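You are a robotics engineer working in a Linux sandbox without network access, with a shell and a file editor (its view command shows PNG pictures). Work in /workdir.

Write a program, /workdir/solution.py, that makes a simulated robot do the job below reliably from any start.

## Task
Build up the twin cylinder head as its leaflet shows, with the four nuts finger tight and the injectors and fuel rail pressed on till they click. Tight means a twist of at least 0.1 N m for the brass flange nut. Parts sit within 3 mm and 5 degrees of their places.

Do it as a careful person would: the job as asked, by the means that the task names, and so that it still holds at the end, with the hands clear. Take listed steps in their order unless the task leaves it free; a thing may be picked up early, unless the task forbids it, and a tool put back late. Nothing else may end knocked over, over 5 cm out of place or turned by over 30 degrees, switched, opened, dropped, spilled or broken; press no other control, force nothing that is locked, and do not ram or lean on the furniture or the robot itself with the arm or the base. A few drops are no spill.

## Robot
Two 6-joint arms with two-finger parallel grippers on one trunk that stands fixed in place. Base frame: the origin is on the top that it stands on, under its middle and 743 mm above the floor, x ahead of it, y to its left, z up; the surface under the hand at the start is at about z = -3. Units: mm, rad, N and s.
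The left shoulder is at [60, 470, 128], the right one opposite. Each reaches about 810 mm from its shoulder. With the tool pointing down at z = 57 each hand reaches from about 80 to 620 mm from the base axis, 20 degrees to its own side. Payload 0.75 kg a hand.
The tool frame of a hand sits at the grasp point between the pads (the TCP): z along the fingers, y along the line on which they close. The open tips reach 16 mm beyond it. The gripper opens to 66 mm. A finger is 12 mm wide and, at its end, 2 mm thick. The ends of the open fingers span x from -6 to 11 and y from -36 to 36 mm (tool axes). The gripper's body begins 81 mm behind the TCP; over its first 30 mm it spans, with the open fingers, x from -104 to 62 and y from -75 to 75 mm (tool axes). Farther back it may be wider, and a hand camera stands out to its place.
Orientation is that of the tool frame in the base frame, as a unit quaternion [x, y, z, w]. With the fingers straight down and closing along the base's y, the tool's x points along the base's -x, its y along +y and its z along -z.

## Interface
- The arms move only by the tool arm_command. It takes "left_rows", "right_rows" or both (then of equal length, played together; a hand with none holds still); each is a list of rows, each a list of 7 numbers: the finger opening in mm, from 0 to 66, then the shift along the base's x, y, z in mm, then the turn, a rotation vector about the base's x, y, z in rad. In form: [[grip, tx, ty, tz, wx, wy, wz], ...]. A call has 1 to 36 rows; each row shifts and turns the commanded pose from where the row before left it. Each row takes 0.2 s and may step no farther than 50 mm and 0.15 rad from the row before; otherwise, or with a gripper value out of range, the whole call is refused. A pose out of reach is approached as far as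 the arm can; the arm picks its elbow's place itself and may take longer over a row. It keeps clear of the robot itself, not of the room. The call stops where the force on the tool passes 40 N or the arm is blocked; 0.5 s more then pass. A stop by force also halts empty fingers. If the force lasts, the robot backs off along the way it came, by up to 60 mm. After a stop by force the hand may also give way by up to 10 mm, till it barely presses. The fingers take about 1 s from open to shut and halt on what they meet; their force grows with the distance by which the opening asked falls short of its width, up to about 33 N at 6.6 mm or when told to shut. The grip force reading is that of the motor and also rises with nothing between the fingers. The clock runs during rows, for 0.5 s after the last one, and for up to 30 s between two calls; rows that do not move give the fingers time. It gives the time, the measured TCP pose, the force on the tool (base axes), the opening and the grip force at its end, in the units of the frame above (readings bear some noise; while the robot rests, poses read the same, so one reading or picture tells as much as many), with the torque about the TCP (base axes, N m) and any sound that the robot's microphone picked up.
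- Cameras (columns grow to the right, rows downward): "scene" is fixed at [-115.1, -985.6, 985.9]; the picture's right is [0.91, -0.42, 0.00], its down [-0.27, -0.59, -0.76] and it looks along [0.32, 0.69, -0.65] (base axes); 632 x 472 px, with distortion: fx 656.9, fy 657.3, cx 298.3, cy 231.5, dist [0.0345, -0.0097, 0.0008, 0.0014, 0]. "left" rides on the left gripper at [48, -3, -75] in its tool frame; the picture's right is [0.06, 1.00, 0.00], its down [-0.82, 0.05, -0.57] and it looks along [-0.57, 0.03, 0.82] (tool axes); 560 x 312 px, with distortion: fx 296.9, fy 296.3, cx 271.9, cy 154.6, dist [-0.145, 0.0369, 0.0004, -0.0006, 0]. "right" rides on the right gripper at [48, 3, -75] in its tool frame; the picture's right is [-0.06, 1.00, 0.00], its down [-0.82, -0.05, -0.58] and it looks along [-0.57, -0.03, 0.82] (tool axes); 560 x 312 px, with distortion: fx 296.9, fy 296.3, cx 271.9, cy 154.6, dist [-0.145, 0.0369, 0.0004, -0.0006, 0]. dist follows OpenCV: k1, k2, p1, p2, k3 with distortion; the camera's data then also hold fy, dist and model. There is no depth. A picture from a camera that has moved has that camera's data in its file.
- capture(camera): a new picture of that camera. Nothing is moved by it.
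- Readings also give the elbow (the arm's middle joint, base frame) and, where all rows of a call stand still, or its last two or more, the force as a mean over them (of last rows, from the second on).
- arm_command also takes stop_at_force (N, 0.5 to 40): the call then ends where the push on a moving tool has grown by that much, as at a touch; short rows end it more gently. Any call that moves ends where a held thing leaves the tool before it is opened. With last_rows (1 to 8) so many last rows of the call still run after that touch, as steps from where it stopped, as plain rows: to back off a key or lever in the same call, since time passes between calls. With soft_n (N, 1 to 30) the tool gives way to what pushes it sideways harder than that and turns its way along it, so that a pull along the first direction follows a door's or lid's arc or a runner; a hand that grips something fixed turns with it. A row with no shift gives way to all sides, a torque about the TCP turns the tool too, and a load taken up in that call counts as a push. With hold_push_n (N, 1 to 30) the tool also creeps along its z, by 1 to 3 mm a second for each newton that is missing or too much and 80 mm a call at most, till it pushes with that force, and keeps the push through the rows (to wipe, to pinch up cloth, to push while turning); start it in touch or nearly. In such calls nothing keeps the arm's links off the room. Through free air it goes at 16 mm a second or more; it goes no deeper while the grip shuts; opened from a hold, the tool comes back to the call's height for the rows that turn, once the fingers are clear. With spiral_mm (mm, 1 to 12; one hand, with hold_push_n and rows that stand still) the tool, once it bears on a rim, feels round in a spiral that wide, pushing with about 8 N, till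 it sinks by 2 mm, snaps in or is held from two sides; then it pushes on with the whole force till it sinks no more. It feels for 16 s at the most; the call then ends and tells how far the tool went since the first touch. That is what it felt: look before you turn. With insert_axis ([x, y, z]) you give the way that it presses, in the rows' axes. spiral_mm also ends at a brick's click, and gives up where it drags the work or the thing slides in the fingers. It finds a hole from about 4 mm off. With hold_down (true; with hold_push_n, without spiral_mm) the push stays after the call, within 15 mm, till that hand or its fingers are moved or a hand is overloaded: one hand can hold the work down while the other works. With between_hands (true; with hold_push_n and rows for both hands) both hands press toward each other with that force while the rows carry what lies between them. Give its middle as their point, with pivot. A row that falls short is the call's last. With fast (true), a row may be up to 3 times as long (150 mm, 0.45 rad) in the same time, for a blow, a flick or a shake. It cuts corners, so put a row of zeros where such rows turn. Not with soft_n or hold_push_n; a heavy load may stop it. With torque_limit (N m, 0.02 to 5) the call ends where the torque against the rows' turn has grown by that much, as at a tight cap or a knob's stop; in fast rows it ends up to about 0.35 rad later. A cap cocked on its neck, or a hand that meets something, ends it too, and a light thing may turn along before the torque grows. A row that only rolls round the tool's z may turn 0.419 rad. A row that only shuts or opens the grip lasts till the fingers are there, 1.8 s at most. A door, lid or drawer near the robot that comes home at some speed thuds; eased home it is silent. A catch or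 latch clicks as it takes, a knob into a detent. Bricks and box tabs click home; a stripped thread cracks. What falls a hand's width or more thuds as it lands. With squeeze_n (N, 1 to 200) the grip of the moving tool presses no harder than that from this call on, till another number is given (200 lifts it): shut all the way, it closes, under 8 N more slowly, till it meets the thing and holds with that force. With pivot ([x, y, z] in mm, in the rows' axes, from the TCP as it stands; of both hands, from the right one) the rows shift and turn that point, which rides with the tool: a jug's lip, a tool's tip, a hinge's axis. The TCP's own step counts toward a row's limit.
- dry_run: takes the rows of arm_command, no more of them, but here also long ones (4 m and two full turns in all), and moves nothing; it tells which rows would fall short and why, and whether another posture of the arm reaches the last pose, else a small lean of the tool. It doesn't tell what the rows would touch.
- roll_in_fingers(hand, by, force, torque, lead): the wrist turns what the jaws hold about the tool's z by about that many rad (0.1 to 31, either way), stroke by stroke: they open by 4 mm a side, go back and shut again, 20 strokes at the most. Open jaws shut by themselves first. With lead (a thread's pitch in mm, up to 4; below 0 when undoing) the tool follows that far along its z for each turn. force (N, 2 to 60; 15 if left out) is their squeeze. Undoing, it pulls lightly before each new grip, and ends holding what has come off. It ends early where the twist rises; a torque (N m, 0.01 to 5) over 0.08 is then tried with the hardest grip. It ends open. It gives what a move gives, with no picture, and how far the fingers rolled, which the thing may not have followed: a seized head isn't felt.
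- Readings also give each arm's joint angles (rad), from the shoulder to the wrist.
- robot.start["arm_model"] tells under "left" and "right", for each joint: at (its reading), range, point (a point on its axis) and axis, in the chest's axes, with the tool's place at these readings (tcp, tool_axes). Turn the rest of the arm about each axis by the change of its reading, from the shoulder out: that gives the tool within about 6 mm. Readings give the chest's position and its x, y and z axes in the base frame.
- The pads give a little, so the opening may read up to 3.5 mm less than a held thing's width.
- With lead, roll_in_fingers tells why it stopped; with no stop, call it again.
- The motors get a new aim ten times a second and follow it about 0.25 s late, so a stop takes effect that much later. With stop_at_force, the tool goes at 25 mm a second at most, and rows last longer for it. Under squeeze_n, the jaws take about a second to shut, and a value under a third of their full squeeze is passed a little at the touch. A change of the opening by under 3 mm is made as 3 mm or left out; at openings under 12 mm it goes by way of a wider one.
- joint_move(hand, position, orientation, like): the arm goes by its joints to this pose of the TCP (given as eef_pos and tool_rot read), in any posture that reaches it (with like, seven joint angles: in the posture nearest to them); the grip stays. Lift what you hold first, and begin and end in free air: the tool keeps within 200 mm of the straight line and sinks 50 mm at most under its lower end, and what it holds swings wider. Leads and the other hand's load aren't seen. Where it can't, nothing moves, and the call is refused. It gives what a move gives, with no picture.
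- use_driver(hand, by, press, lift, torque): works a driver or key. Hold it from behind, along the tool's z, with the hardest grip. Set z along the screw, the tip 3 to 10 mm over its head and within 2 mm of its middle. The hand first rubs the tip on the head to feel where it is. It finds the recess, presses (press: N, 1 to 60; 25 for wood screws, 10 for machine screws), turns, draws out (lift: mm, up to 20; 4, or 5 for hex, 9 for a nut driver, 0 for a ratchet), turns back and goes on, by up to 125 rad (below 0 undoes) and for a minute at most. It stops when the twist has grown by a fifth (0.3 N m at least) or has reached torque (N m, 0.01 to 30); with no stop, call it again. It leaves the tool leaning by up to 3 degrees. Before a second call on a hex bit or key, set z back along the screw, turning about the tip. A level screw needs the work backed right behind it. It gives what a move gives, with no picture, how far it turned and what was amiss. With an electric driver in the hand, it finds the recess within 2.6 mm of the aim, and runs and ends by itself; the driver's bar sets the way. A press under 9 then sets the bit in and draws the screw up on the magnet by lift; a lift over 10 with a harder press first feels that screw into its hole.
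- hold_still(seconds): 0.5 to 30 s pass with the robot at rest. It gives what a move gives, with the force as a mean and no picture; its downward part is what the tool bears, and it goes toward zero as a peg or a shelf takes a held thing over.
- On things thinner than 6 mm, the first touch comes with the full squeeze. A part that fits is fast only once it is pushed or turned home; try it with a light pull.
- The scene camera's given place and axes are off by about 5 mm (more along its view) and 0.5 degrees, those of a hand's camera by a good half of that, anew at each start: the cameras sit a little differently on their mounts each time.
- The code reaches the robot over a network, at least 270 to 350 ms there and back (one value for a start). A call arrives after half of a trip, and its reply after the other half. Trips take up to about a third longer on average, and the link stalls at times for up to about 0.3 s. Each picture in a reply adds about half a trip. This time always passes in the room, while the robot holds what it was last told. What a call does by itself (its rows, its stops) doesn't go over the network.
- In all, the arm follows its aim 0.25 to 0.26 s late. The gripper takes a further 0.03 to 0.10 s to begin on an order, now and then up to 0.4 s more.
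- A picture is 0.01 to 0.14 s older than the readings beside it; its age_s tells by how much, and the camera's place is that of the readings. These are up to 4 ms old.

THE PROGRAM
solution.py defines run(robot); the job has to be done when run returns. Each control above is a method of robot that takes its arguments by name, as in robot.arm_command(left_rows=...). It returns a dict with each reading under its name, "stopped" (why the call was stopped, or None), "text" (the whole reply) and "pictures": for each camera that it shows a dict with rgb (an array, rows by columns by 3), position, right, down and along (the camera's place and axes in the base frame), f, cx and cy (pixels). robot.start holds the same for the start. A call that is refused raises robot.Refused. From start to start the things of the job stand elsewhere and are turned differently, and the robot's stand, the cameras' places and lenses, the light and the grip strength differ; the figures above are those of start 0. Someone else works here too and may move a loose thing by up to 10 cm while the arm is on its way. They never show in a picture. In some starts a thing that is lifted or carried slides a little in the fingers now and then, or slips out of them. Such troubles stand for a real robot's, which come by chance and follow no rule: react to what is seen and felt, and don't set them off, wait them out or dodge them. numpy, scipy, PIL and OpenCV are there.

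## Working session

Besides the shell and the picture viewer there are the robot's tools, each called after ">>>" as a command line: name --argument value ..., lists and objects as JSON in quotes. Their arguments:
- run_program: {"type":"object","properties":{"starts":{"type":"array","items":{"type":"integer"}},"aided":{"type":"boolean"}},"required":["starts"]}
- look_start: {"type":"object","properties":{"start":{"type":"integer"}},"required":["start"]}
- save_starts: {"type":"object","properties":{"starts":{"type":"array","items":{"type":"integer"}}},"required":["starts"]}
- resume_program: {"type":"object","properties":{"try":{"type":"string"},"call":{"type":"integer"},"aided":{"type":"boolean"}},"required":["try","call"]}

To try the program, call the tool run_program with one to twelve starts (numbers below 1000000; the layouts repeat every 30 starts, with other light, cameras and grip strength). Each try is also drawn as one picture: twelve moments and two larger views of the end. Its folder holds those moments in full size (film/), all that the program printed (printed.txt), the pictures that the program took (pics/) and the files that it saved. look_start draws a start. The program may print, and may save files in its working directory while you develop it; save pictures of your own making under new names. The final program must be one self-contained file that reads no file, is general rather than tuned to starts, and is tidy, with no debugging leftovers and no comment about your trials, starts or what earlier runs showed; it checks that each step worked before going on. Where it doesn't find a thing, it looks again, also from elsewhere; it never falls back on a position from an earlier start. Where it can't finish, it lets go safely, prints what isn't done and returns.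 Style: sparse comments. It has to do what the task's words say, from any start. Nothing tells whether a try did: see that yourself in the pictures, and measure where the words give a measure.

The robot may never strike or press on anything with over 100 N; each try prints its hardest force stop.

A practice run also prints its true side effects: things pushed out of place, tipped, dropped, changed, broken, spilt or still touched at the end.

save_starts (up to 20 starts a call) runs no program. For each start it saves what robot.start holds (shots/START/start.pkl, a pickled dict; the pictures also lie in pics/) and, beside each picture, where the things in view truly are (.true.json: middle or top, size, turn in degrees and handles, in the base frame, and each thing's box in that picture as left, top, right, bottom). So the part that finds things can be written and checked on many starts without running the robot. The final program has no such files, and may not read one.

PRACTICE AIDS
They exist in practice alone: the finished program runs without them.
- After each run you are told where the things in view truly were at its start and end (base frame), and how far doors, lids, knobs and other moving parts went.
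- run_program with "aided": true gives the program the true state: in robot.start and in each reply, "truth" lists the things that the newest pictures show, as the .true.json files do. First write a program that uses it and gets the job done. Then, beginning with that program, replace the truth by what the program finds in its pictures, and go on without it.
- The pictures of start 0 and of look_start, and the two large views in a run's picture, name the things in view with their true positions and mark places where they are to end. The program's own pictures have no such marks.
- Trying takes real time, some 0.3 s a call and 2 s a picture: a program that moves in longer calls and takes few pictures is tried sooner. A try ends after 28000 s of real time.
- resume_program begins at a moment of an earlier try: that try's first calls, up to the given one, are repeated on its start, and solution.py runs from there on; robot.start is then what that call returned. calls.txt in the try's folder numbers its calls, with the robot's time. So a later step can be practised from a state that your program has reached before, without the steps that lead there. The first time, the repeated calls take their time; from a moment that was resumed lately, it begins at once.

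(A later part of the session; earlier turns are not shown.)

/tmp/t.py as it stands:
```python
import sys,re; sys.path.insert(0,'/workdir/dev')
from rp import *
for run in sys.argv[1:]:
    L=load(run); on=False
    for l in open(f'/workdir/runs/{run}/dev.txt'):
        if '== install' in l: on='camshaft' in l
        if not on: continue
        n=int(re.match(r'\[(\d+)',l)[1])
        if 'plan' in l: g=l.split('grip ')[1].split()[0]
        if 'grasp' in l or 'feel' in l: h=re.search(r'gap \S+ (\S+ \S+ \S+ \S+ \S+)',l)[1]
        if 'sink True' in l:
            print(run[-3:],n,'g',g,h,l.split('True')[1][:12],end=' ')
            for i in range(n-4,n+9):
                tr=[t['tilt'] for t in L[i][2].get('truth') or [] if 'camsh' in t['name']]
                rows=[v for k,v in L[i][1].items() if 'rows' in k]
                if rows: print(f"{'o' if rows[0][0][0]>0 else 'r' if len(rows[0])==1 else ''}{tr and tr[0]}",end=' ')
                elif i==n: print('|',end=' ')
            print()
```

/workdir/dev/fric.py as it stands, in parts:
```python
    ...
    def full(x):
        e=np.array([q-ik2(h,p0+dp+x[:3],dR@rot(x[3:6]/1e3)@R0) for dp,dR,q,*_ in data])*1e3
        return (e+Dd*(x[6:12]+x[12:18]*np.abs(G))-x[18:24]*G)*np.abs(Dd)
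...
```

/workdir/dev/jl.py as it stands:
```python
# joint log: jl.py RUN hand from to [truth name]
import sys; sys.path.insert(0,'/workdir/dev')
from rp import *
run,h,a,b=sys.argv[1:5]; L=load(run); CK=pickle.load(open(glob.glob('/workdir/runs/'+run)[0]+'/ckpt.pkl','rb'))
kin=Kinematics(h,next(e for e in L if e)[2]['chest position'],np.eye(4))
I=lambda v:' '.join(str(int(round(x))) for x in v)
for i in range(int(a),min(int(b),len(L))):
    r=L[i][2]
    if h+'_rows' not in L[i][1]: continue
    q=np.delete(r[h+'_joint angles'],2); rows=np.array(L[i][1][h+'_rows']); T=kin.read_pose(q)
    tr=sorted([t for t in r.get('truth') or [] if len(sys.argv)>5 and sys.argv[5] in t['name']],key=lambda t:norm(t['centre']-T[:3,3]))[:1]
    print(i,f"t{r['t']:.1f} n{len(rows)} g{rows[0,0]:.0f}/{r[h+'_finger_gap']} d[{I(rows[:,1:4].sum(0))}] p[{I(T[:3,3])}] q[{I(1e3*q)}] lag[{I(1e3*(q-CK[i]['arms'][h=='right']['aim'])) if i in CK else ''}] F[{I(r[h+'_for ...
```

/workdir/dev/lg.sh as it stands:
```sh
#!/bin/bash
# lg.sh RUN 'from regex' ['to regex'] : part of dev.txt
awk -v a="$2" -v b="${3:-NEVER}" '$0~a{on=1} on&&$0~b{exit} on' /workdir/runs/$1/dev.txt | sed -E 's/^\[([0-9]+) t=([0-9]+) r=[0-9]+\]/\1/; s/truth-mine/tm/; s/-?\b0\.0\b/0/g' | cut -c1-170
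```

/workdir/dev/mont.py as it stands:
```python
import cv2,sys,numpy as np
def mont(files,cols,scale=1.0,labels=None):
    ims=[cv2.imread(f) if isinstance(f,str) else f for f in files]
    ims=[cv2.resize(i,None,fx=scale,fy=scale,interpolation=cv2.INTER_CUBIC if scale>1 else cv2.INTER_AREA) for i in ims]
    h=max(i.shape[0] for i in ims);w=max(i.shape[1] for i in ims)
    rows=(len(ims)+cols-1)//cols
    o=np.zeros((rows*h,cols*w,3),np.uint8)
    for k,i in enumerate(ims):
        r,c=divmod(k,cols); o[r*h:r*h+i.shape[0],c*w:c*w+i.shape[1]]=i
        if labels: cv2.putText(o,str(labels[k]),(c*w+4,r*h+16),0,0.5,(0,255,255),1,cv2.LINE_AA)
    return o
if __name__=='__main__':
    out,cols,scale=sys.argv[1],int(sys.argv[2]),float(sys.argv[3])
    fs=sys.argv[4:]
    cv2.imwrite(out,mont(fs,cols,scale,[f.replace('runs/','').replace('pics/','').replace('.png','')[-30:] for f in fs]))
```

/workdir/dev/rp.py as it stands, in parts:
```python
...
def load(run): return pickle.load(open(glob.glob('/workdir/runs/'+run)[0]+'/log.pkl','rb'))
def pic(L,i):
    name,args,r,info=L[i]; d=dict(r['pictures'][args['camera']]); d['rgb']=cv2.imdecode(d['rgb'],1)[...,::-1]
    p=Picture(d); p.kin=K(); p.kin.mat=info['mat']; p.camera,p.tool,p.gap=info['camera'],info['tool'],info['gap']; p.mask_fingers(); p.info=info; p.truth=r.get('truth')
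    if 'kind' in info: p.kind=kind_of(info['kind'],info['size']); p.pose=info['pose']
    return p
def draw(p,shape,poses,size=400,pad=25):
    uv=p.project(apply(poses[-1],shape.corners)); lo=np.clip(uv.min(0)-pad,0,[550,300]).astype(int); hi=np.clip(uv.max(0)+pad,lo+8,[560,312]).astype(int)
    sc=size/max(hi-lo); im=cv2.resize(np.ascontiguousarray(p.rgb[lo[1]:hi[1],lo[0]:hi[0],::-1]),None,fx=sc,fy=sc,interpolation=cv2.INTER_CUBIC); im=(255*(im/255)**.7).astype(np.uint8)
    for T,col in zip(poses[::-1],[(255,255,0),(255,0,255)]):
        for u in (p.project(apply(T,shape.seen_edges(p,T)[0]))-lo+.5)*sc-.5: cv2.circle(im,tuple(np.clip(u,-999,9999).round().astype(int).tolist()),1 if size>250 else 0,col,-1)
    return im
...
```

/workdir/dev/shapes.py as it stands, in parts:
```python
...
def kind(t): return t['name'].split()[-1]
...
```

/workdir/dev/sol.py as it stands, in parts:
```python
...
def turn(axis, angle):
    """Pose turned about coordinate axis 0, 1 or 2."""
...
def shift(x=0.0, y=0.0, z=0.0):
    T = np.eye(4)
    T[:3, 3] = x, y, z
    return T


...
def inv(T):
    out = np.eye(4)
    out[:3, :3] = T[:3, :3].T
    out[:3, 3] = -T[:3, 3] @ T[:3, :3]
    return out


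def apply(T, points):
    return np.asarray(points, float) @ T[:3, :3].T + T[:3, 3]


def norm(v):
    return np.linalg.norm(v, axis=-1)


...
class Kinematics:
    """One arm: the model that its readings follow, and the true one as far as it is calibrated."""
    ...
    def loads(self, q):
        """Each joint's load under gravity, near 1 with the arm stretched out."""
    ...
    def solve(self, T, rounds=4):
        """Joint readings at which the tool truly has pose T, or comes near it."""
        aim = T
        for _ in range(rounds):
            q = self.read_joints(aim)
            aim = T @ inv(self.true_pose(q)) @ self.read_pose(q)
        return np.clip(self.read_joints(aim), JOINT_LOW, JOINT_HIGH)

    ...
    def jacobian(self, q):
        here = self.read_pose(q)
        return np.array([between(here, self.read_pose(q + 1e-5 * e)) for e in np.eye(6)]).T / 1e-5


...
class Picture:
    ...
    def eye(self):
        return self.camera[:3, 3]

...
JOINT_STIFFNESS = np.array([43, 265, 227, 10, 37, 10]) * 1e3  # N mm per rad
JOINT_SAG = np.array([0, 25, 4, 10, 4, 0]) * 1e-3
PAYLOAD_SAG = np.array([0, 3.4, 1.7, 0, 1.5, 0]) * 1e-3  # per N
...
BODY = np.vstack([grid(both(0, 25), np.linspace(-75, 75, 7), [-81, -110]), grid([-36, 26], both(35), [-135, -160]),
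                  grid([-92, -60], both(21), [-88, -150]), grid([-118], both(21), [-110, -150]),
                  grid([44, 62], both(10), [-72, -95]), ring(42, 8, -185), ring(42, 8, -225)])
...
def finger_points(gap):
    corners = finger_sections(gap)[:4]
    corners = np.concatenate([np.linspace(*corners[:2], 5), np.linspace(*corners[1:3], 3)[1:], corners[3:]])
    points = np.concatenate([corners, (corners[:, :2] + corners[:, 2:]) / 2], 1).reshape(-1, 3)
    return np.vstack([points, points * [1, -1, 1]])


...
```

```bash
cd /workdir && sed -i 's/range(n-4,n+9)/range(n-3,min(n+8,len(L)))/' /tmp/t.py; python3 /tmp/t.py 029_start67 029_start52 030_start121 032_start120 032_start123 032_start124 032_start125
```

```text
t67 101 g 13 [-0.6 -0.0 0.5][-0.2 1.2 -0.2]  [0.9 -1.4 3 1 1 1 | r1 o6 o6 o6 o6 o6 
t67 131 g 11 [0.1 -0.2 0.9][-0.1 0.0 0.1]  [-0.3 0.5 3 r1 1 1 | r1 o2 o2 o2 o2 
t52 133 g 9 [0.9 0.0 0.5][-0.0 -2.0 0.4]  [0.1 -1.0 2 2 2 2 | r2 o4 o4 o4 o4 o4 
t52 164 g 1 [0.5 -0.3 0.7][-0.3 1.0 -0.2]  [0.4 -0.7 2 1 1 1 | r1 o3 o3 o3 o3 
121 220 g 10 [0.9 0.3 0.1][0.2 -0.1 0.1]  [0.5 -0.9 2 1 1 1 | 1 1 1 r1 o2 o2 o2 
120 250 g 2 [-2.9 0.0 0.5][-0.2 -8.8 0.2]  [0.2 1.5 29 0 1 13 | 30 41 r41 r41 o41 o40 o40 
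120 285 g 5 [-0.0 -0.2 1.1][-0.4 0.3 -0.1]  [-0.5 -0.6  3 3 3 | 4 4 4 r4 o6 o6 o6 
120 321 g 0 [2.2 -0.0 -0.4][-0.4 -10.1 -0.6]  [-0.9 -1.5  1 1 4 | 8 8 8 r8 o7 o7 o7 
120 357 g 5 [-0.7 -0.3 0.4][-0.6 -0.1 0.0]  [-1.1 -1.1  1 1 1 | 0 1 0 r0 o1 o1 o1 
123 225 g 1 [1.3 0.3 1.2][0.5 -3.2 0.4]  [0.8 0.1 28 2 2 2 | 2 15 27 r26 o25 o25 o25 
123 266 g 3 [-3.8 0.1 1.3][0.3 6.1 0.1]  [-0.4 -1.0  6 6 6 | 7 7 7 r7 o7 o7 o7 
123 304 g 1 [-1.5 0.0 0.6][-0.0 2.3 0.0]  [-1.0 -0.2  3 3 3 | 3 8 9 r9 o7 o7 o7 
123 343 g 0 [1.5 0.0 0.0][-0.1 -2.3 -0.1]  [0.2 1.3 28 3 3 2 | 4 7 8 r8 o7 o7 o7 
124 201 g 6 [-0.4 0.3 2.9][0.2 3.4 0.0]  [-0.7 1.2 2 1 1 0 | 2 4 8 r8 o7 o7 o7 
124 236 g 7 [0.1 -0.1 0.0][0.4 1.4 0.2]  [-0.1 -0.1  1 1 1 | 2 2 1 r1 o2 o2 o2 
125 242 g 14 [-3.2 0.1 0.2][0.0 0.0 0.1]  [-0.2 1.1 2 r2 1 1 | 0 0 0 r0 o0 o0 o0 
```

```bash
cd /workdir && cat > /tmp/t.py <<'E'
import sys,re; sys.path.insert(0,'/workdir/dev')
from rp import *
for run in sys.argv[1:]:
  L=load(run); CK=pickle.load(open(f'/workdir/runs/{run}/ckpt.pkl','rb'))
  for h in 'left','right':
    kin=Kinematics(h,next(e for e in L if e)[2]['chest position'],np.eye(4)); X=[];Y=[];last=None
    for i,e in enumerate(L):
        if not e or h+'_rows' not in e[1] or i not in CK: continue
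        r=e[2]; q=np.delete(r[h+'_joint angles'],2); a=CK[i]['arms'][h=='right']
        cmd=a['aim']-(JOINT_SAG+a.get('payload',0)*PAYLOAD_SAG)*kin.loads(a['aim'])
        tau=kin.jacobian(q).T@np.r_[r[h+'_force'],1e3*np.array(r[h+'_moment'])]
        cur=(q,q-cmd,tau)
        if last is not None and not r['stopped'] and np.abs(q-last[0]).max()<.1 and np.abs(cur[1]).max()<.1 and np.abs(last[1]).max()<.1: X.append(cur[1]-last[1]); Y.append(cur[2]-last[2])
        last=None if r['stopped'] else cur
    X=np.array(X);Y=np.array(Y); o=[]
    for j in range(6):
        s=np.argsort(-abs(X[:,j]))[:12]; o.append(np.median(Y[s,j]/X[s,j])/1e3)
    print(run,h,len(X),np.round(o))
E
python3 /tmp/t.py 032_start120 032_start123 032_start124 032_start125
```

```text
032_start120 left 202 [25. 22. 95. 24. 22.  1.]
032_start120 right 331 [107.  69. 200.  55.  69.   2.]
032_start123 left 302 [204.  77. 106.  50.  67.   3.]
032_start123 right 234 [ 32.  32. 196.  43.  62.   1.]
032_start124 left 341 [186. 153. 126.  52.  49.   2.]
032_start124 right 217 [ 73.  65. 147.  47.  69.   1.]
032_start125 left 254 [ 43.  70. 177.  49.  41.   0.]
032_start125 right 161 [136.  28. 123.   3.   3.   0.]
```

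```bash
cd /workdir && cat > /tmp/t.py <<'E'
import sys,re; sys.path.insert(0,'/workdir/dev')
from rp import *
ims=[np.full((300,300,3),255,np.uint8) for _ in range(6)]; X=[];Y=[]
for run in sys.argv[1:]:
  L=load(run); CK=pickle.load(open(f'/workdir/runs/{run}/ckpt.pkl','rb'))
  for h in 'left','right':
    kin=Kinematics(h,next(e for e in L if e)[2]['chest position'],np.eye(4)); last=None
    for i,e in enumerate(L):
        if not e or h+'_rows' not in e[1] or i not in CK: continue
        r=e[2]; q=np.delete(r[h+'_joint angles'],2); J=kin.jacobian(q)
        tau=J.T@np.r_[r[h+'_force'],1e3*np.array(r[h+'_moment'])]; d=np.array(e[1][h+'_rows'])[:,1:].sum(0)
        if last is not None and not r['stopped'] and np.abs(q-last[0]).max()<.06 and norm(d[:3])<40:
            X.append(q-last[0]-np.linalg.solve(kin.jacobian((q+last[0])/2-JOINT_SAG*kin.loads(q)),d)); Y.append(tau-last[1])
        last=None if r['stopped'] else (q,tau)
X=np.array(X)*1e3;Y=np.array(Y)/1e3
for j,sc in enumerate((6,12,12,2,2,.5)):
    for x,y in zip(X[:,j],Y[:,j]): cv2.circle(ims[j],(int(150+x*3),int(150-y*150/sc)),1,(0,0,0),-1)
    k=JOINT_STIFFNESS[j]/1e6; cv2.line(ims[j],(0,int(150+50*k*150/sc)),(300,int(150-50*k*150/sc)),(0,0,255),1)
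cv2.imwrite('/workdir/v/a.jpg',mont(ims,3,1,list('123456')))
E
python3 /tmp/t.py 032_start120 032_start123 032_start124 032_start125
```

```text
(no output)
```

View /workdir/v/a.jpg

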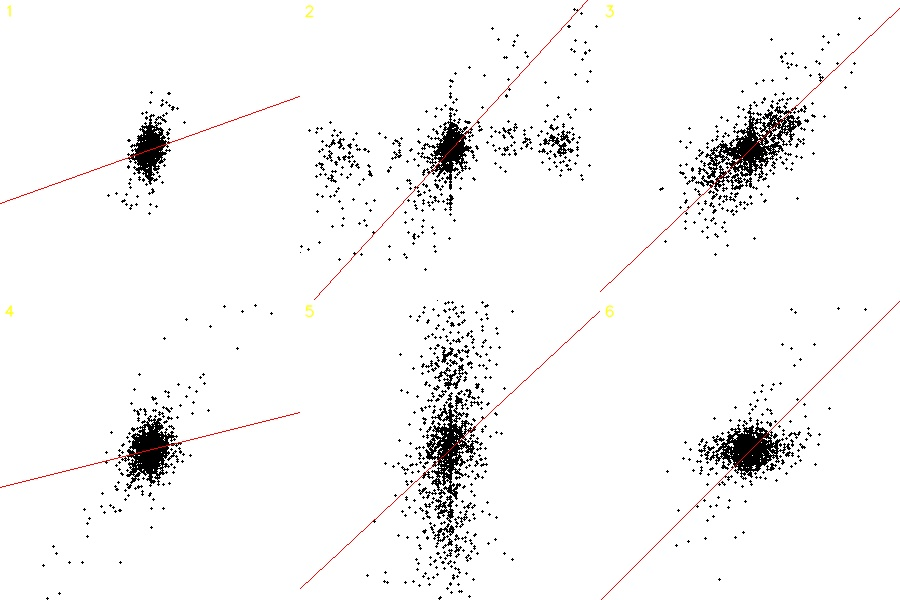

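```bash
cd /workdir && cat > /tmp/t.py <<'E'
import sys; sys.path.insert(0,'/workdir/dev')
from rp import *
L=load('032_start125'); st=[e[3]['state'] for e in L if e and e[3].get('tag')=='explored'][0]; H=shift(*st[:3])@turn(2,st[3]); k=st[4]
ims=[]
for i in (203,210,228):
    p=pic(L,i); ims.append(draw(p,p.kind.shape,[p.pose],640,60))
    B=apply(inv(H)@p.tool,np.vstack([BODY,finger_points(66)]))/k
    for s in (23.1,94,55),(31,102,28.7): d=norm(B-s); print(i,d.min().round(1),np.vstack([BODY,finger_points(66)])[d.argmin()],apply(inv(p.tool)@H,np.array(s)*k))
L=load('032_start120'); p=pic(L,235); ims.append(draw(p,p.kind.shape,[p.pose],640,60))
cv2.imwrite('/workdir/v/a.jpg',mont(ims,2,1,list('abcd')))
E
python3 /tmp/t.py; python3 dev/jl.py 032_start120 left 228 237 camsh | cut -c1-190; python3 dev/jl.py 032_start125 left 221 228 camsh | cut -c1-190
```

```text
203 24.3 [ -25.   50. -110.] [ -48.28   38.96 -111.8 ]
203 8.1 [-60.  21. -88.] [-55.1   27.19 -84.58]
210 12.7 [ -36.   35. -135.] [ -48.59   37.82 -130.98]
210 16.1 [-60.  21. -88.] [ -55.95   26.2  -103.84]
228 24.6 [ -36.   35. -135.] [ -60.72   41.76 -129.62]
228 16.6 [-60.  21. -88.] [ -65.94   29.95 -102.06]
228 t446.3 n1 g61/60.8 d[-5 2 4] p[328 288 63] q[318 -52 2320 684 785 -1721] lag[0 14 -7 -1 2 -1] F[4 0 -1]  tr[310 269 18] 9 177
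229 t448.0 n4 g61/60.8 d[0 -8 -21] p[329 278 52] q[351 -17 2327 719 731 -1737] lag[6 -21 -5 -6 -1 16] F[1 1 3]  tr[310 269 18] 9 177
230 t449.0 n1 g61/60.8 d[5 -2 2] p[330 277 52] q[349 -10 2321 724 738 -1751] lag[2 -14 7 -2 6 2] F[-4 0 1]  tr[310 269 18] 9 177
231 t450.1 n1 g61/60.8 d[-5 3 -6] p[329 278 51] q[346 -9 2327 728 735 -1756] lag[2 -15 -6 -1 5 1] F[0 -1 1]  tr[310 269 18] 9 177
232 t451.1 n1 g61/60.8 d[6 -1 3] p[330 278 50] q[346 -3 2323 728 735 -1754] lag[2 -12 6 2 5 -1] F[-4 1 0]  tr[310 269 18] 9 177
233 t453.0 n5 g61/61.3 d[-5 -1 -8] p[329 277 47] q[349 5 2327 740 724 -1763] lag[-5 -18 -7 -1 13 2] F[-2 3 9]  tr[310 268 18] 12 177
234 t454.9 n1 g0/49.3 d[0 0 0] p[329 277 46] q[349 5 2330 747 721 -1772] lag[-5 -18 -4 6 10 -7] F[-2 6 18]  tr[309 267 18] 13 177
236 t457.6 n6 g0/49.3 d[5 -4 49] p[328 276 74] q[354 -66 2293 668 803 -1670] lag[0 18 9 0 -7 -2] F[1 0 -10]  tr[307 267 46] 14 176
221 t445.7 n1 g66/66.1 d[0 -2 16] p[463 158 63] q[737 372 1700 -326 670 -2405] lag[-2 18 -7 1 3 -1] F[4 -3 0]  tr[491 175 21] 9 82
222 t447.4 n4 g66/66.1 d[10 -4 -27] p[468 154 49] q[735 410 1693 -337 634 -2393] lag[5 -19 11 -2 2 4] F[-4 4 0]  tr[491 175 21] 9 82
223 t448.5 n1 g66/66.1 d[0 0 -1] p[469 154 48] q[733 414 1691 -337 630 -2393] lag[2 -18 9 -3 2 4] F[-4 2 0]  tr[491 175 21] 9 82
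224 t449.6 n1 g66/66.1 d[0 1 0] p[469 154 48] q[733 414 1691 -337 630 -2395] lag[2 -18 9 -3 -4 3] F[-4 4 0]  tr[491 175 21] 9 82
225 t450.7 n1 g66/66.1 d[1 0 0] p[470 155 48] q[731 414 1691 -337 630 -2396] lag[1 -18 9 -3 -4 2] F[-4 3 0]  tr[491 175 21] 9 82
226 t452.7 n5 g66/65.8 d[3 -2 -4] p[473 153 47] q[730 426 1676 -337 632 -2398] lag[3 -20 0 -3 11 0] F[-5 3 1]  tr[490 175 21] 10 82
227 t454.5 n1 g0/55.4 d[0 0 0] p[475 153 47] q[726 426 1676 -333 625 -2400] lag[-1 -20 0 1 4 -2] F[-3 4 2]  tr[491 174 21] 9 82
```

View /workdir/v/a.jpg

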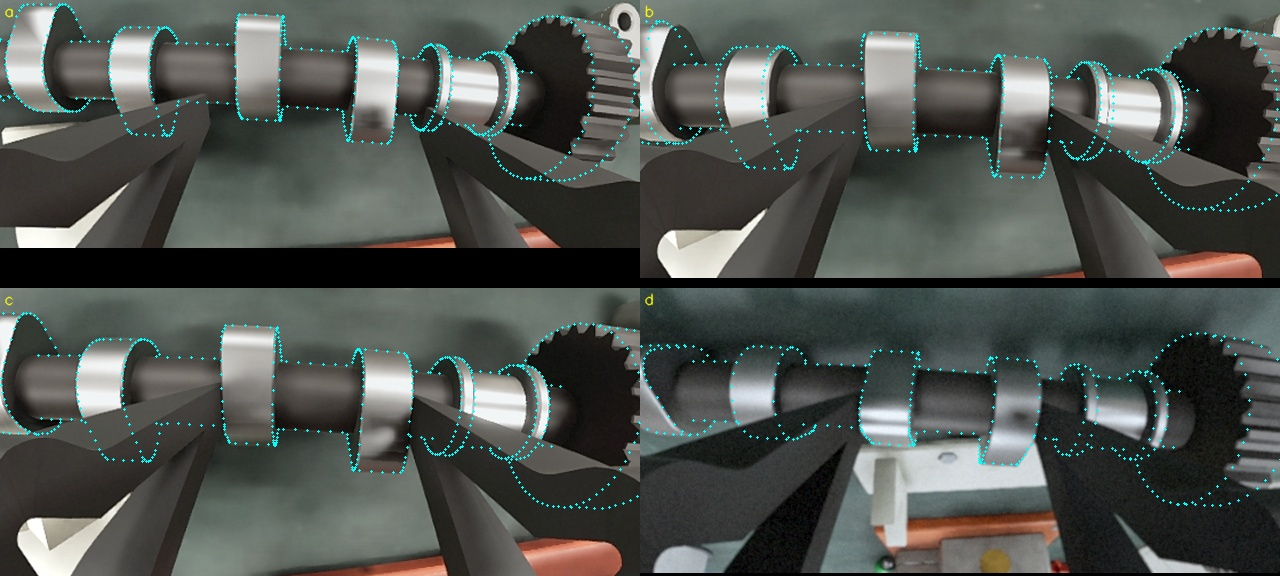

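```bash
cd /workdir && f(){ dev/lg.sh $1 "^.$2 " "^.$3 " | grep -v "spot\|found\|DONE" | sed 's/ tm \[[^]]*\]//; s/ from .*\] / /' | cut -c1-120; }; f 032_start120 799 893; f 032_start124 684 7399 | head -16;  f 032_start123 798 866 | tail -16
```

```text
799 == install injector [-75.0 40.0 -51.7]
799 plan right cost 16 grip 85 stage [296.9 -9.8 25.4]
807  grasp 0.59 gap -1.3 [-0.4 -0.2 0.2][0.2 0 0] at [-287.4 -171.3 -70.4] tilt 90 yaw -38.0
811  feel 0.46 gap -1.3 [-0.4 -0.2 0.2][0.2 0 0] at [-75.4 39.5 -8.7] tilt 0 yaw 156.0
816   stir [-75.8 40.9 -37.7] [-77.6 39.6 -49.7]
817  feel 0.14 gap -1.3 [-0.4 -0.2 0.2][0.2 0 0] at [-78.0 39.7 -49.7] tilt 2 yaw 156.0
817  sink True [-77.6 39.6 -49.7] 
820 plan left cost 1 grip 2 SEAT
834  grasp 0.27 gap -0.2 [-0.6 0.6 2.6][1.0 0 0] at [-75.8 40.4 -50.5] tilt 2 yaw -166.0
837  feel 0.37 gap -0.2 [-0.6 0.6 2.6][1.0 0 0] at [-74.0 41.2 -12.8] tilt 1 yaw -63.0
842   stir [-74.4 40.7 -38.3] [-75.4 44.9 -46.6]
843  feel 0.32 gap -0.5 [0.8 0.6 2.4][1.0 -7.8 0.1] at [-76.1 39.2 -46.0] tilt 7 yaw -65.0
843  sink True [-75.4 39.2 -46.4] 
844   press [0 0 -10.0] [-80.6 40.6 8.3] gap 27.7
845   press [0 0 -15.0] [-80.9 40.4 8.5] gap 27.7
846   press [0 0 -19.0] [-81.2 40.6 7.9] gap 27.7
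847   press [0 0 -23.0] [-81.9 40.5 7.3] gap 27.7
848   press [0 0 -26.0] [-82.6 40.7 3.7] gap 28.0
849   press [0 0 -29.0] [-83.1 41.7 0.4] gap 28.0
850   press [0 0 -32.0] [-82.5 42.8 -3.9] gap 27.7
857  misfit 0.72 [0.6 -1.7 1.9] [0.5 -0.2 29.9] tilt 0 yaw -60.0
857 SETBACK in inspect : it doesn't sit right
861 plan right cost 3 grip 3 SEAT
872  grasp 0.53 gap -1.3 [0 -0.2 -1.2][-0.1 0 0] at [-75.2 40.3 -50.0] tilt 0 yaw -60.0
875  feel 0.69 gap -1.3 [0 -0.2 -1.2][-0.1 0 0] at [-74.6 40.2 -9.2] tilt 1 yaw -90.0
884  feel 0.59 gap -1.3 [0 -0.2 -1.2][-0.1 0 0] at [-75.5 40.3 -47.5] tilt 1 yaw -90.0
884  sink True [-76.1 40.1 -47.4] 
885   press [0 0 -10.0] [-80.7 42.9 0] gap 26.9
886   ! {'heard': 'snap'}
886   press [0 0 -15.0] [-80.5 42.9 -1.5] gap 26.9
684 == install injector [-75.0 40.0 -51.7]
684 plan right cost 13 grip 139 stage [239.1 31.2 30.0]
694  grasp 0.59 gap -0.7 [0 -0.5 -0.8][0.1 0 0.2] at [29.0 -161.1 -71.0] tilt 90 yaw 21.0
698  feel 0.59 gap -0.7 [0 -0.5 -0.8][0.1 0 0.2] at [-76.7 40.2 -10.8] tilt 0 yaw -151.0
704   stir [-73.8 39.7 -38.5] [-77.6 36.5 -46.6]
706   stir [-76.8 36.7 -46.7] [-78.2 37.2 -46.8]
708   stir [-78.0 37.2 -46.8] [-80.0 36.9 -47.5]
709  feel 0.31 gap -0.9 [-2.7 -0.5 0.4][0 0 0.2] at [-78.6 37.7 -45.5] tilt 6 yaw -147.0
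709  sink False [-78.5 38.0 -45.3] 
711  feel 0.57 gap -1.2 [-0.2 -0.5 0.5][0 -7.4 0.2] at [-70.3 40.0 -35.2] tilt 6 yaw -144.0
719   stir [-73.8 40.2 -38.8] [-77.0 36.4 -48.4]
720  feel 0.32 gap -1.2 [-0.2 -0.5 0.5][0 -7.4 0.2] at [-76.9 36.5 -47.5] tilt 6 yaw -141.0
720  sink True [-77.0 36.4 -48.4] 
723 plan left cost 1 grip 3 SEAT
726 plan left cost 1 grip 3 SEAT
740  grasp 0.49 gap -1.2 [-0.3 0.1 -6.3][0.2 0 0] at [-74.7 41.6 -51.2] tilt 0 yaw -122.0
828 plan right cost 0 grip 3 SEAT
837  grasp 0.52 gap -1.0 [-0.4 0.3 -0.6][1.0 0 0] at [-74.4 -40.1 -50.4] tilt 2 yaw -176.0
840  feel 0.57 gap -1.0 [-0.4 0.3 -0.6][1.0 0 0] at [-75.3 -38.8 -9.2] tilt 1 yaw -91.0
844   stir [-75.4 -40.3 -38.9] [-74.5 -45.4 -45.5]
844  sink False [-74.5 -45.4 -45.5] [1.4, 2.1, 3.0]
846  feel 0.22 gap -1.2 [-0.4 0.3 -0.6][1.0 0 0] at [-75.3 -43.3 -31.7] tilt 9 yaw -93.0
850   stir [-75.8 -39.4 -36.5] [-74.0 -44.7 -43.4]
852  feel 0.18 gap -1.2 [-0.4 0.3 -0.6][1.0 0 0] at [-74.6 -44.5 -46.8] tilt 8 yaw -93.0
852  sink True [-74.1 -45.0 -46.9] 
853   press [0 0 -10.0] [-78.1 -41.8 3.2] gap 29.8
854   press [0 0 -15.0] [-79.1 -41.9 3.3] gap 29.8
855   press [0 0 -19.0] [-79.1 -41.9 2.5] gap 29.8
856   press [0 0 -23.0] [-79.8 -41.5 0.4] gap 29.8
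857   press [0 0 -26.0] [-79.8 -42.3 -2.9] gap 29.8
858   press [0 0 -29.0] [-78.2 -44.3 -8.1] gap 28.3
859   press [0 0 -32.0] [-76.8 -45.8 -12.6] gap 26.9
```

```bash
cd /workdir; wc -l src/*.py; cat src/c_arm.py
```

```text
  207 src/a_geom.py
  339 src/b_pic.py
  173 src/c_arm.py
  193 src/d_shape.py
  196 src/e_parts.py
  160 src/f_find.py
  167 src/g_room.py
  554 src/h_job.py
 1989 total
# ---------------------------------------------------------------- moving an arm

JOINT_STIFFNESS = np.array([43, 265, 227, 10, 37, 10]) * 1e3  # N mm per rad
JOINT_SAG = np.array([0, 25, 4, 10, 4, 0]) * 1e-3
PAYLOAD_SAG = np.array([0, 3.4, 1.7, 0, 1.5, 0]) * 1e-3  # per N
ENCODER_STEP = 1.53e-3


class Setback(Exception):
    """A step didn't work."""


class Slip(Setback):
    """What was held has left the fingers."""


class Arm:
    def __init__(self, robot, hand):
        self.robot, self.hand = robot, hand
        start = robot.start
        tool = shift(*start[hand + "_eef_pos"])
        tool[:3, :3] = Rotation.from_quat(start[hand + "_tool_rot"]).as_matrix()
        self.kin = Kinematics(hand, start["chest position"], inv(tool) @ camera_pose(start["pictures"][hand]))
        self.clicks = 0
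        self.note(start)
        self.aim = self.q.copy()  # where the joints would rest without friction
        self.grip, self.payload = OPEN, 0.0

    def note(self, reply):
        self.q = np.delete(reply[self.hand + "_joint angles"], 2)
        self.gap = reply[self.hand + "_finger_gap"]
        self.clicks += str(reply.get("heard")).count("snap")
        return reply

    @property
    def pose(self):
        return self.kin.true_pose(self.q)

    def friction(self, q):
        """How far each joint trails its aim."""
        return np.array([1.4, 7.5 + (10.5 + 1.25 * self.payload) * self.kin.loads(q)[1], 7, 1.3, 3, 1.3]) * 1e-3

    def sag(self, q):
        return (JOINT_SAG + self.payload * PAYLOAD_SAG) * self.kin.loads(q)

    def bear(self, payload):
        self.aim += (payload - self.payload) * PAYLOAD_SAG * self.kin.loads(self.aim)
        self.payload = payload

    def command(self, aim):
        return self.kin.read_pose(aim - self.sag(aim))

    def send(self, aims, grip=None, **options):
        """Play these aims of the motors, one a row."""
        self.grip = self.grip if grip is None else float(np.clip(grip, 0, OPEN))
        rows, last = [], self.command(self.aim)
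        for aim in aims:
            pose = self.command(aim)
            step = between(last, pose)
            pieces = int(max(norm(step[:3]) / 49, norm(step[3:]) / 0.148)) + 1
            rows += [[self.grip, *(step / pieces).tolist()]] * pieces
            last = pose
        return self.play(rows, aims[-1], **options)

    def play(self, rows, aim, **options):
        """Run rows that end at this aim; tells why they were stopped, if so."""
        for i in range(0, len(rows), 36):
            reply = self.note(self.robot.arm_command(**{self.hand + "_rows": rows[i:i + 36]}, **options))
            stopped = reply["stopped"] or next((key for key in reply if "out of reach" in key), None)
            if stopped:
                self.aim = self.q + 0.35 * self.sag(self.q)
                if "left the tool" in stopped:
                    raise Slip("it slipped out of the fingers")
                return stopped
        self.aim = aim.copy()

    def follow(self, path, grip=None, free=True, **options):
        """Go through these joint readings, leading each joint by its friction."""
        aims, at, way = [], self.q.copy(), np.zeros(6)
        turned = self.q.copy()
        for q in path:
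            moves = np.abs(q - at) > 0.6 * ENCODER_STEP
            turned = np.where(moves & (np.sign(q - at) != way), at, turned)
            way = np.where(moves, np.sign(q - at), way)
            if not aims and len(path) > 1:
                aims.append(np.where(way, at + way * self.friction(at), self.aim))
            at = np.where(moves | (np.sign(q - at) == way), q, at)
            aims.append(np.where(way, at + way * self.friction(q), self.aim))
        stopped = self.send(aims, grip, **options)
        if free and stopped:
            raise Setback("the arm was blocked")
        if free:
            slid = way * (self.q - turned) > 1.5 * ENCODER_STEP
            slid |= way * (self.aim - self.q) > self.friction(self.q)
            surprise = slid * (self.q + way * self.friction(self.q) - self.aim)
            self.aim += surprise * (0.55 if norm(self.kin.jacobian(self.q)[:3] @ surprise) < 2.5 else 0.9)

    def glide(self, goal, stride=15.0, grip=None, free=True):
        """Go to a true pose along a straight line."""
        start = self.pose
        step = between(start, goal)
        count = int(max(norm(step[:3]), 200 * norm(step[3:])) / stride) + 1
        path = [self.kin.solve(moved(start, step * (i + 1) / count)) for i in range(count)]
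        if np.abs(np.diff([self.q] + path, axis=0)).max() > 1:
            raise Setback("the wrist is at its limit")
        self.follow(path + path[-1:], grip, free)

    def swing(self, stops, pace=1.0):
        """Joint readings along even turns of all joints from stop to stop."""
        path = []
        for start, goal in zip([self.q] + stops, stops):
            poses = [self.kin.read_pose(q) for q in np.linspace(start, goal, 5)]
            steps = np.array([between(a, b) for a, b in zip(poses, poses[1:])])
            rows = 4 * max(norm(steps[:, :3]).max() / 44, norm(steps[:, 3:]).max() / 0.14) / pace
            if rows > 0.05:
                count = int(rows) + 1
                path += [start + share / count * (goal - start) for share in np.r_[np.arange(count) + 0.5, count]]
        return path + stops[-1:]

    def settle(self, goal, within=0.6, level=1.0):
        """Creep up to a true pose in free air."""
        q = self.kin.solve(goal)
        for attempt in range(5):
            miss = between(self.pose, goal) / (1 + 0.12 * attempt)
            if norm(miss[:2]) < within and abs(miss[2]) < level and norm(miss[3:]) < 0.015:
                break
            self.follow([q])

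    def aim_for(self, force):
        strain = self.kin.jacobian(self.q)[:3].T @ force / JOINT_STIFFNESS
        return self.q + strain + np.clip(strain / 0.002, -1, 1) * self.friction(self.q)

    def press(self, force):
        """Bear on what the tool touches with this force; tells why it was stopped, if so."""
        goal = self.aim_for(force)
        return self.send(list(np.linspace(self.aim, goal, 4)[1:]) + [goal] * 2)

    def stir(self, down, aside):
        """Bear down lightly while pushing to all sides in turn."""
        pushes = np.vstack([ring(share * aside, 10, -down) for share in (0.4, 0.7, 1)] + [-down * EZ] * 2)
        self.send([self.aim_for(force) for force in pushes])

    def relax(self):
        self.send([self.q])

    def twist(self, angle, feed=0.0, stride=0.41, **options):
        """Roll about the tool's axis while sinking by feed; tells why it was stopped, if so."""
        count = int(abs(angle) / stride) + 1
        sink = np.linalg.solve(self.kin.jacobian(self.q), [0, 0, -feed, 0, 0, 0])
        row = [self.grip, 0.0, 0.0, -feed / count, *(self.command(self.aim)[:3, 2] * angle / count).tolist()]
        return self.play([row] * count, self.aim + sink + np.eye(6)[5] * self.kin.side * angle, **options)

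    def set_grip(self, grip):
        self.send([self.aim], grip)

    def look(self):
        return Picture(self.robot.capture(camera=self.hand)["pictures"][self.hand], self.kin, self.gap)

    def posture(self, point, roll=0.0, lean=0.0, sway=0.0):
        """Tool pointing down at a point, leaned away from the shoulder and sideways, and rolled."""
        way = point[:2] - self.kin.shoulder[:2]
        return (shift(*point) @ turn(2, np.arctan2(way[1], way[0])) @ turn(1, -lean) @ turn(0, sway) @ DOWN
                @ turn(2, self.kin.side * roll))

    def around(self, heading, reach, z):
        """A point by its place round the shoulder; headings count toward the other arm."""
        return np.r_[self.kin.shoulder[:2] + reach * np.array([np.cos(heading), self.kin.side * np.sin(heading)]), z]

    def view(self, posture, distance, slant=0.36):
        """Draw a posture back till its point lies in the clear part of the hand's picture."""
        return posture @ shift(*-(self.kin.mount[:3, 3] + distance * np.array([-np.sin(slant), 0, np.cos(slant)])))
```

```bash
cd /workdir; cat src/g_room.py
```

```text
# ---------------------------------------------------------------- keeping clear, and planning moves

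HOVER, PLAY = 55.0, 6.0
BLOCKED, RESTAGING = 60.0, 7.0
BODY = np.vstack([grid(both(0, 25), np.linspace(-75, 75, 7), [-81, -110]), grid([-36, 26], both(35), [-135, -160]),
                  grid([-92, -60], both(21), [-88, -150]), grid([-118], both(21), [-110, -150]),
                  grid([44, 62], both(10), [-72, -95]), ring(42, 8, -185), ring(42, 8, -225)])
Move = collections.namedtuple("Move", "cost arm grip source target seats")


def finger_points(gap):
    corners = finger_sections(gap)[:4]
    corners = np.concatenate([np.linspace(*corners[:2], 5), np.linspace(*corners[1:3], 3)[1:], corners[3:]])
    points = np.concatenate([corners, (corners[:, :2] + corners[:, 2:]) / 2], 1).reshape(-1, 3)
    return np.vstack([points, points * [1, -1, 1]])


def scatter(poses, points):
    return points @ poses[:, :3, :3].transpose(0, 2, 1) + poses[:, None, :3, 3]


class Part:
    def __init__(self, kind, pose):
        self.kind, self.pose = kind, pose
        self.seat, self.done = None, False  # the seat that it is in, and whether it is fast there
        self.clicks = 0  # how many had been heard before it was set in

    @property
    def middle(self):
        return apply(self.pose, self.kind.shape.middle)


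class Room:
    """Height maps: of what is surely there, and of what may be there as no picture shows the mat behind it."""

    def __init__(self, survey, parts, shoulders):
        self.bench, self.bare = survey.head.bench, survey.bare
        self.xy = ROOM_LOW + CELL * np.stack(np.indices(self.bare.shape), -1)
        self.carved = self.carve(survey.pictures)
        self.fixed = np.full(self.bare.shape, self.bench, np.float32)
        self.draw(self.fixed, survey.casting, survey.head.pose)
        self.draw(self.fixed, cradle_shape(survey.head.size), survey.cradle)
        for radius, height in (47, 60), (22, 600):
            self.fixed[norm(self.xy) < radius] = height
        for shoulder in shoulders:
            self.fixed[(np.abs(self.xy - shoulder[:2] + [20, 0]) < [130, 110]).all(2)] = self.bench + 2
            for radius, height in (95, 25), (72, 85), (55, 400):
                self.fixed[norm(self.xy - shoulder[:2]) < radius] = height
        self.bulky = self.bench
        self.update(parts)
        self.carved[(grow(self.sure, 10) > self.bench + 1) & (self.carved < 70)] = self.bench
        self.carved[grow(self.fixed, 14) > self.bench + 1] = self.bench
        self.bulky = grow(-grow(-self.carved, 30), 24) - 45
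        self.update(parts)

    def carve(self, pictures):
        spots = self.xy[::2, ::2].reshape(-1, 2)
        heights = np.where(self.bare[::2, ::2].ravel(), 0, 300).astype(np.float32)
        for level, picture in itertools.product((12, 25, 40, 60, 85, 115, 150, 200, 250), pictures):
            unsure = np.flatnonzero(heights > level)
            above = picture.eye[2] - self.bench
            if above > level + 20:
                behind = picture.eye[:2] + (spots[unsure] - picture.eye[:2]) * above / (above - level)
                mat = sample(picture.tones[MAT], picture.project(np.c_[behind, np.full(len(behind), self.bench)]))
                heights[unsure[(mat > 250) & (self.bare[cells(behind)] > 0)]] = level
        heights = heights.reshape(self.bare[::2, ::2].shape).repeat(2, 0).repeat(2, 1)
        # Tall things are stands that lean back from their front foot.
        x = self.xy[..., 0]
        behind_foot = x - np.maximum.accumulate(np.where(self.bare, x, -np.inf), 0)
        return (self.bench + np.minimum(heights, np.maximum(45, 3 * behind_foot))).astype(np.float32)

    def draw(self, heights, shape, pose):
        rows, columns = cells(apply(pose, shape.corners))
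        box = np.s_[rows.min():rows.max() + 1, columns.min():columns.max() + 1]
        top = shape.heights(pose, self.xy[box].reshape(-1, 2))
        heights[box] = np.maximum(heights[box], top.reshape(heights[box].shape))

    def update(self, parts):
        self.sure = self.fixed.copy()
        for part in parts:
            self.draw(self.sure, part.kind.shape, part.pose)
        maybe = np.maximum(self.sure, self.carved)
        firm = np.maximum(self.sure, self.bulky)
        self.maybe, self.near = maybe, grow(maybe, 14)
        self.finger_limits = [(firm + 0.5, BLOCKED), (grow(firm, 2), 5), (grow(firm, 4), 2), (grow(maybe, 2), 1),
                              (grow(maybe, 8), 0.5)]
        self.body_limits = [(grow(firm, 6) + 3, BLOCKED), (maybe, 10), (self.near + 8, 3), (grow(maybe, 30) + 16, 0.7)]

    def taken(self, points):
        """The share of these points that lie where something else is known to be."""
        return np.mean(self.maybe[cells(points)] > self.bench + 3)

    @staticmethod
    def crowding(poses, points, limits):
        """A cost for each pose that grows as these points come near anything."""
        points = scatter(poses.astype(np.float32), points.astype(np.float32))
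        at = cells(points)
        return sum(cost * (points[..., 2] < heights[at]).sum(1) ** 0.25 for heights, cost in limits)

    def way_cost(self, poses, load):
        """The same for a way through the air with the fingers open or round a load."""
        return (self.crowding(poses, BODY, self.body_limits) + self.crowding(poses, load, self.body_limits)).sum()

    def stages(self, kind, near):
        """Poses at which a part can be put down for a while: close to it, between the arms and before each."""
        spots = grid(np.arange(100, 500, 25), np.arange(-400, 401, 25))
        taken = (grow(1 - self.bare, 14) > 0) | (self.near > self.bench + 1)
        outline = kind.shape.faces[::len(kind.shape.faces) // 60 + 1, :3]
        stages = []
        for rest in kind.rests[:kind.bench_rests]:
            span = 2 * np.pi / (kind.symmetry if abs(rest[2, 2]) > 0.9 else 1)
            for yaw in np.arange(0, span - 0.01, np.pi / 6):
                poses = np.tile(shift(z=self.bench) @ turn(2, yaw) @ rest, (len(spots), 1, 1))
                poses[:, :2, 3] += spots
                poses = poses[~taken[cells(scatter(poses, outline))].any(1)]
                for anchor in [near[:2], *grid([110, 160], both(0, 50, 100)), *grid([230, 330, 430], both(220, 330))]:
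                    stages += list(poses[np.argsort(norm(poses[:, :2, 3] - anchor))[:1]])
        return stages

    def grasp_costs(self, arms, kind, poses, rise, play=PLAY):
        """The costs of setting a part down at each pose and of taking it up there, by arm, grip, pose and twin."""
        costs = np.full((2, len(arms), len(kind.grips), len(poses) * len(kind.twins)), np.inf)
        turned = (np.array(poses)[:, None] @ kind.twins).reshape(-1, 4, 4)
        for g, grip in enumerate(kind.grips):
            tools = turned @ grip.pose
            some = np.flatnonzero(tools[:, 2, 3] - 85 * tools[:, 2, 2] > self.bench + 30)
            some = some[tools[some, 2, 2] < 0.2]
            if not len(some):
                continue
            tools = tools[some]
            backed = tools @ shift(z=-HOVER)
            cost = (grip.cost + 2.5 * np.arccos(np.clip(-tools[:, 2, 2], -1, 1))
                    + self.crowding(tools, finger_points(min(grip.width + 2 * play, OPEN)), self.finger_limits)
                    + np.maximum(*(self.crowding(T, BODY, self.body_limits) for T in (tools, backed))))
            for a, arm in enumerate(arms):
                strain = np.max([arm.kin.strain(T) for T in (tools, shift(z=rise) @ tools)], 0)
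                costs[:, a, g, some] = cost + strain + np.outer((8, 40), arm.kin.overload(tools, kind.weight))
        return costs.reshape(2, len(arms), len(kind.grips), len(poses), -1)

    def plan(self, arms, part, goals, perches, failures):
        """The first move of the best way to bring a part to one of the goals, regripping it where needed."""
        kind = part.kind
        picks = self.grasp_costs(arms, kind, [part.pose], 30)[1, :, :, 0]
        tools = np.array([part.pose @ kind.twins @ grip.pose for grip in kind.grips])
        for move in failures:
            unlike = (((tools - move.source @ move.grip.pose) / [0.6, 0.6, 0.6, 40]) ** 2).sum((2, 3))
            picks[arms.index(move.arm)] += 4 * np.exp(-unlike)
        places = self.grasp_costs(arms, kind, goals, kind.entry - kind.release + 6, kind.play)[0]
        places[:, [not grip.seats for grip in kind.grips]] = np.inf
        targets, ahead = list(goals), np.zeros(len(goals))
        # A tappet that has cocked in its bore is first stood on the bench, which squares it.
        cocked = isinstance(kind, Tappet) and part.pose[2, 3] > self.bench + 40
        if cocked or (picks.min(2) + places.min((2, 3))).min() > picks.min() + places.min() + RESTAGING:
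            stages = self.stages(kind, part.middle) + perches
            drops, takes = self.grasp_costs(arms, kind, stages, 30)
            places = np.concatenate([places, drops], 2)
            detour = RESTAGING + np.array([norm(stage[:3, 3] - part.middle) for stage in stages]) / 500
            targets, ahead = targets + stages, np.r_[ahead, np.full(len(stages), np.inf)]
            for _ in range(4):
                ahead[len(goals):] = (takes.min(3) + (places.min(3) + ahead).min(2, keepdims=True)).min((0, 1)) + detour
        ahead[:len(goals)] += BLOCKED * cocked
        total = picks.min(2)[..., None] + places.min(3) + ahead
        a, g, t = np.unravel_index(total.argmin(), total.shape)
        return Move(total.min(), arms[a], kind.grips[g], part.pose @ kind.twins[picks[a, g].argmin()],
                    targets[t] @ kind.twins[places[a, g, t].argmin()], t < len(goals))
```

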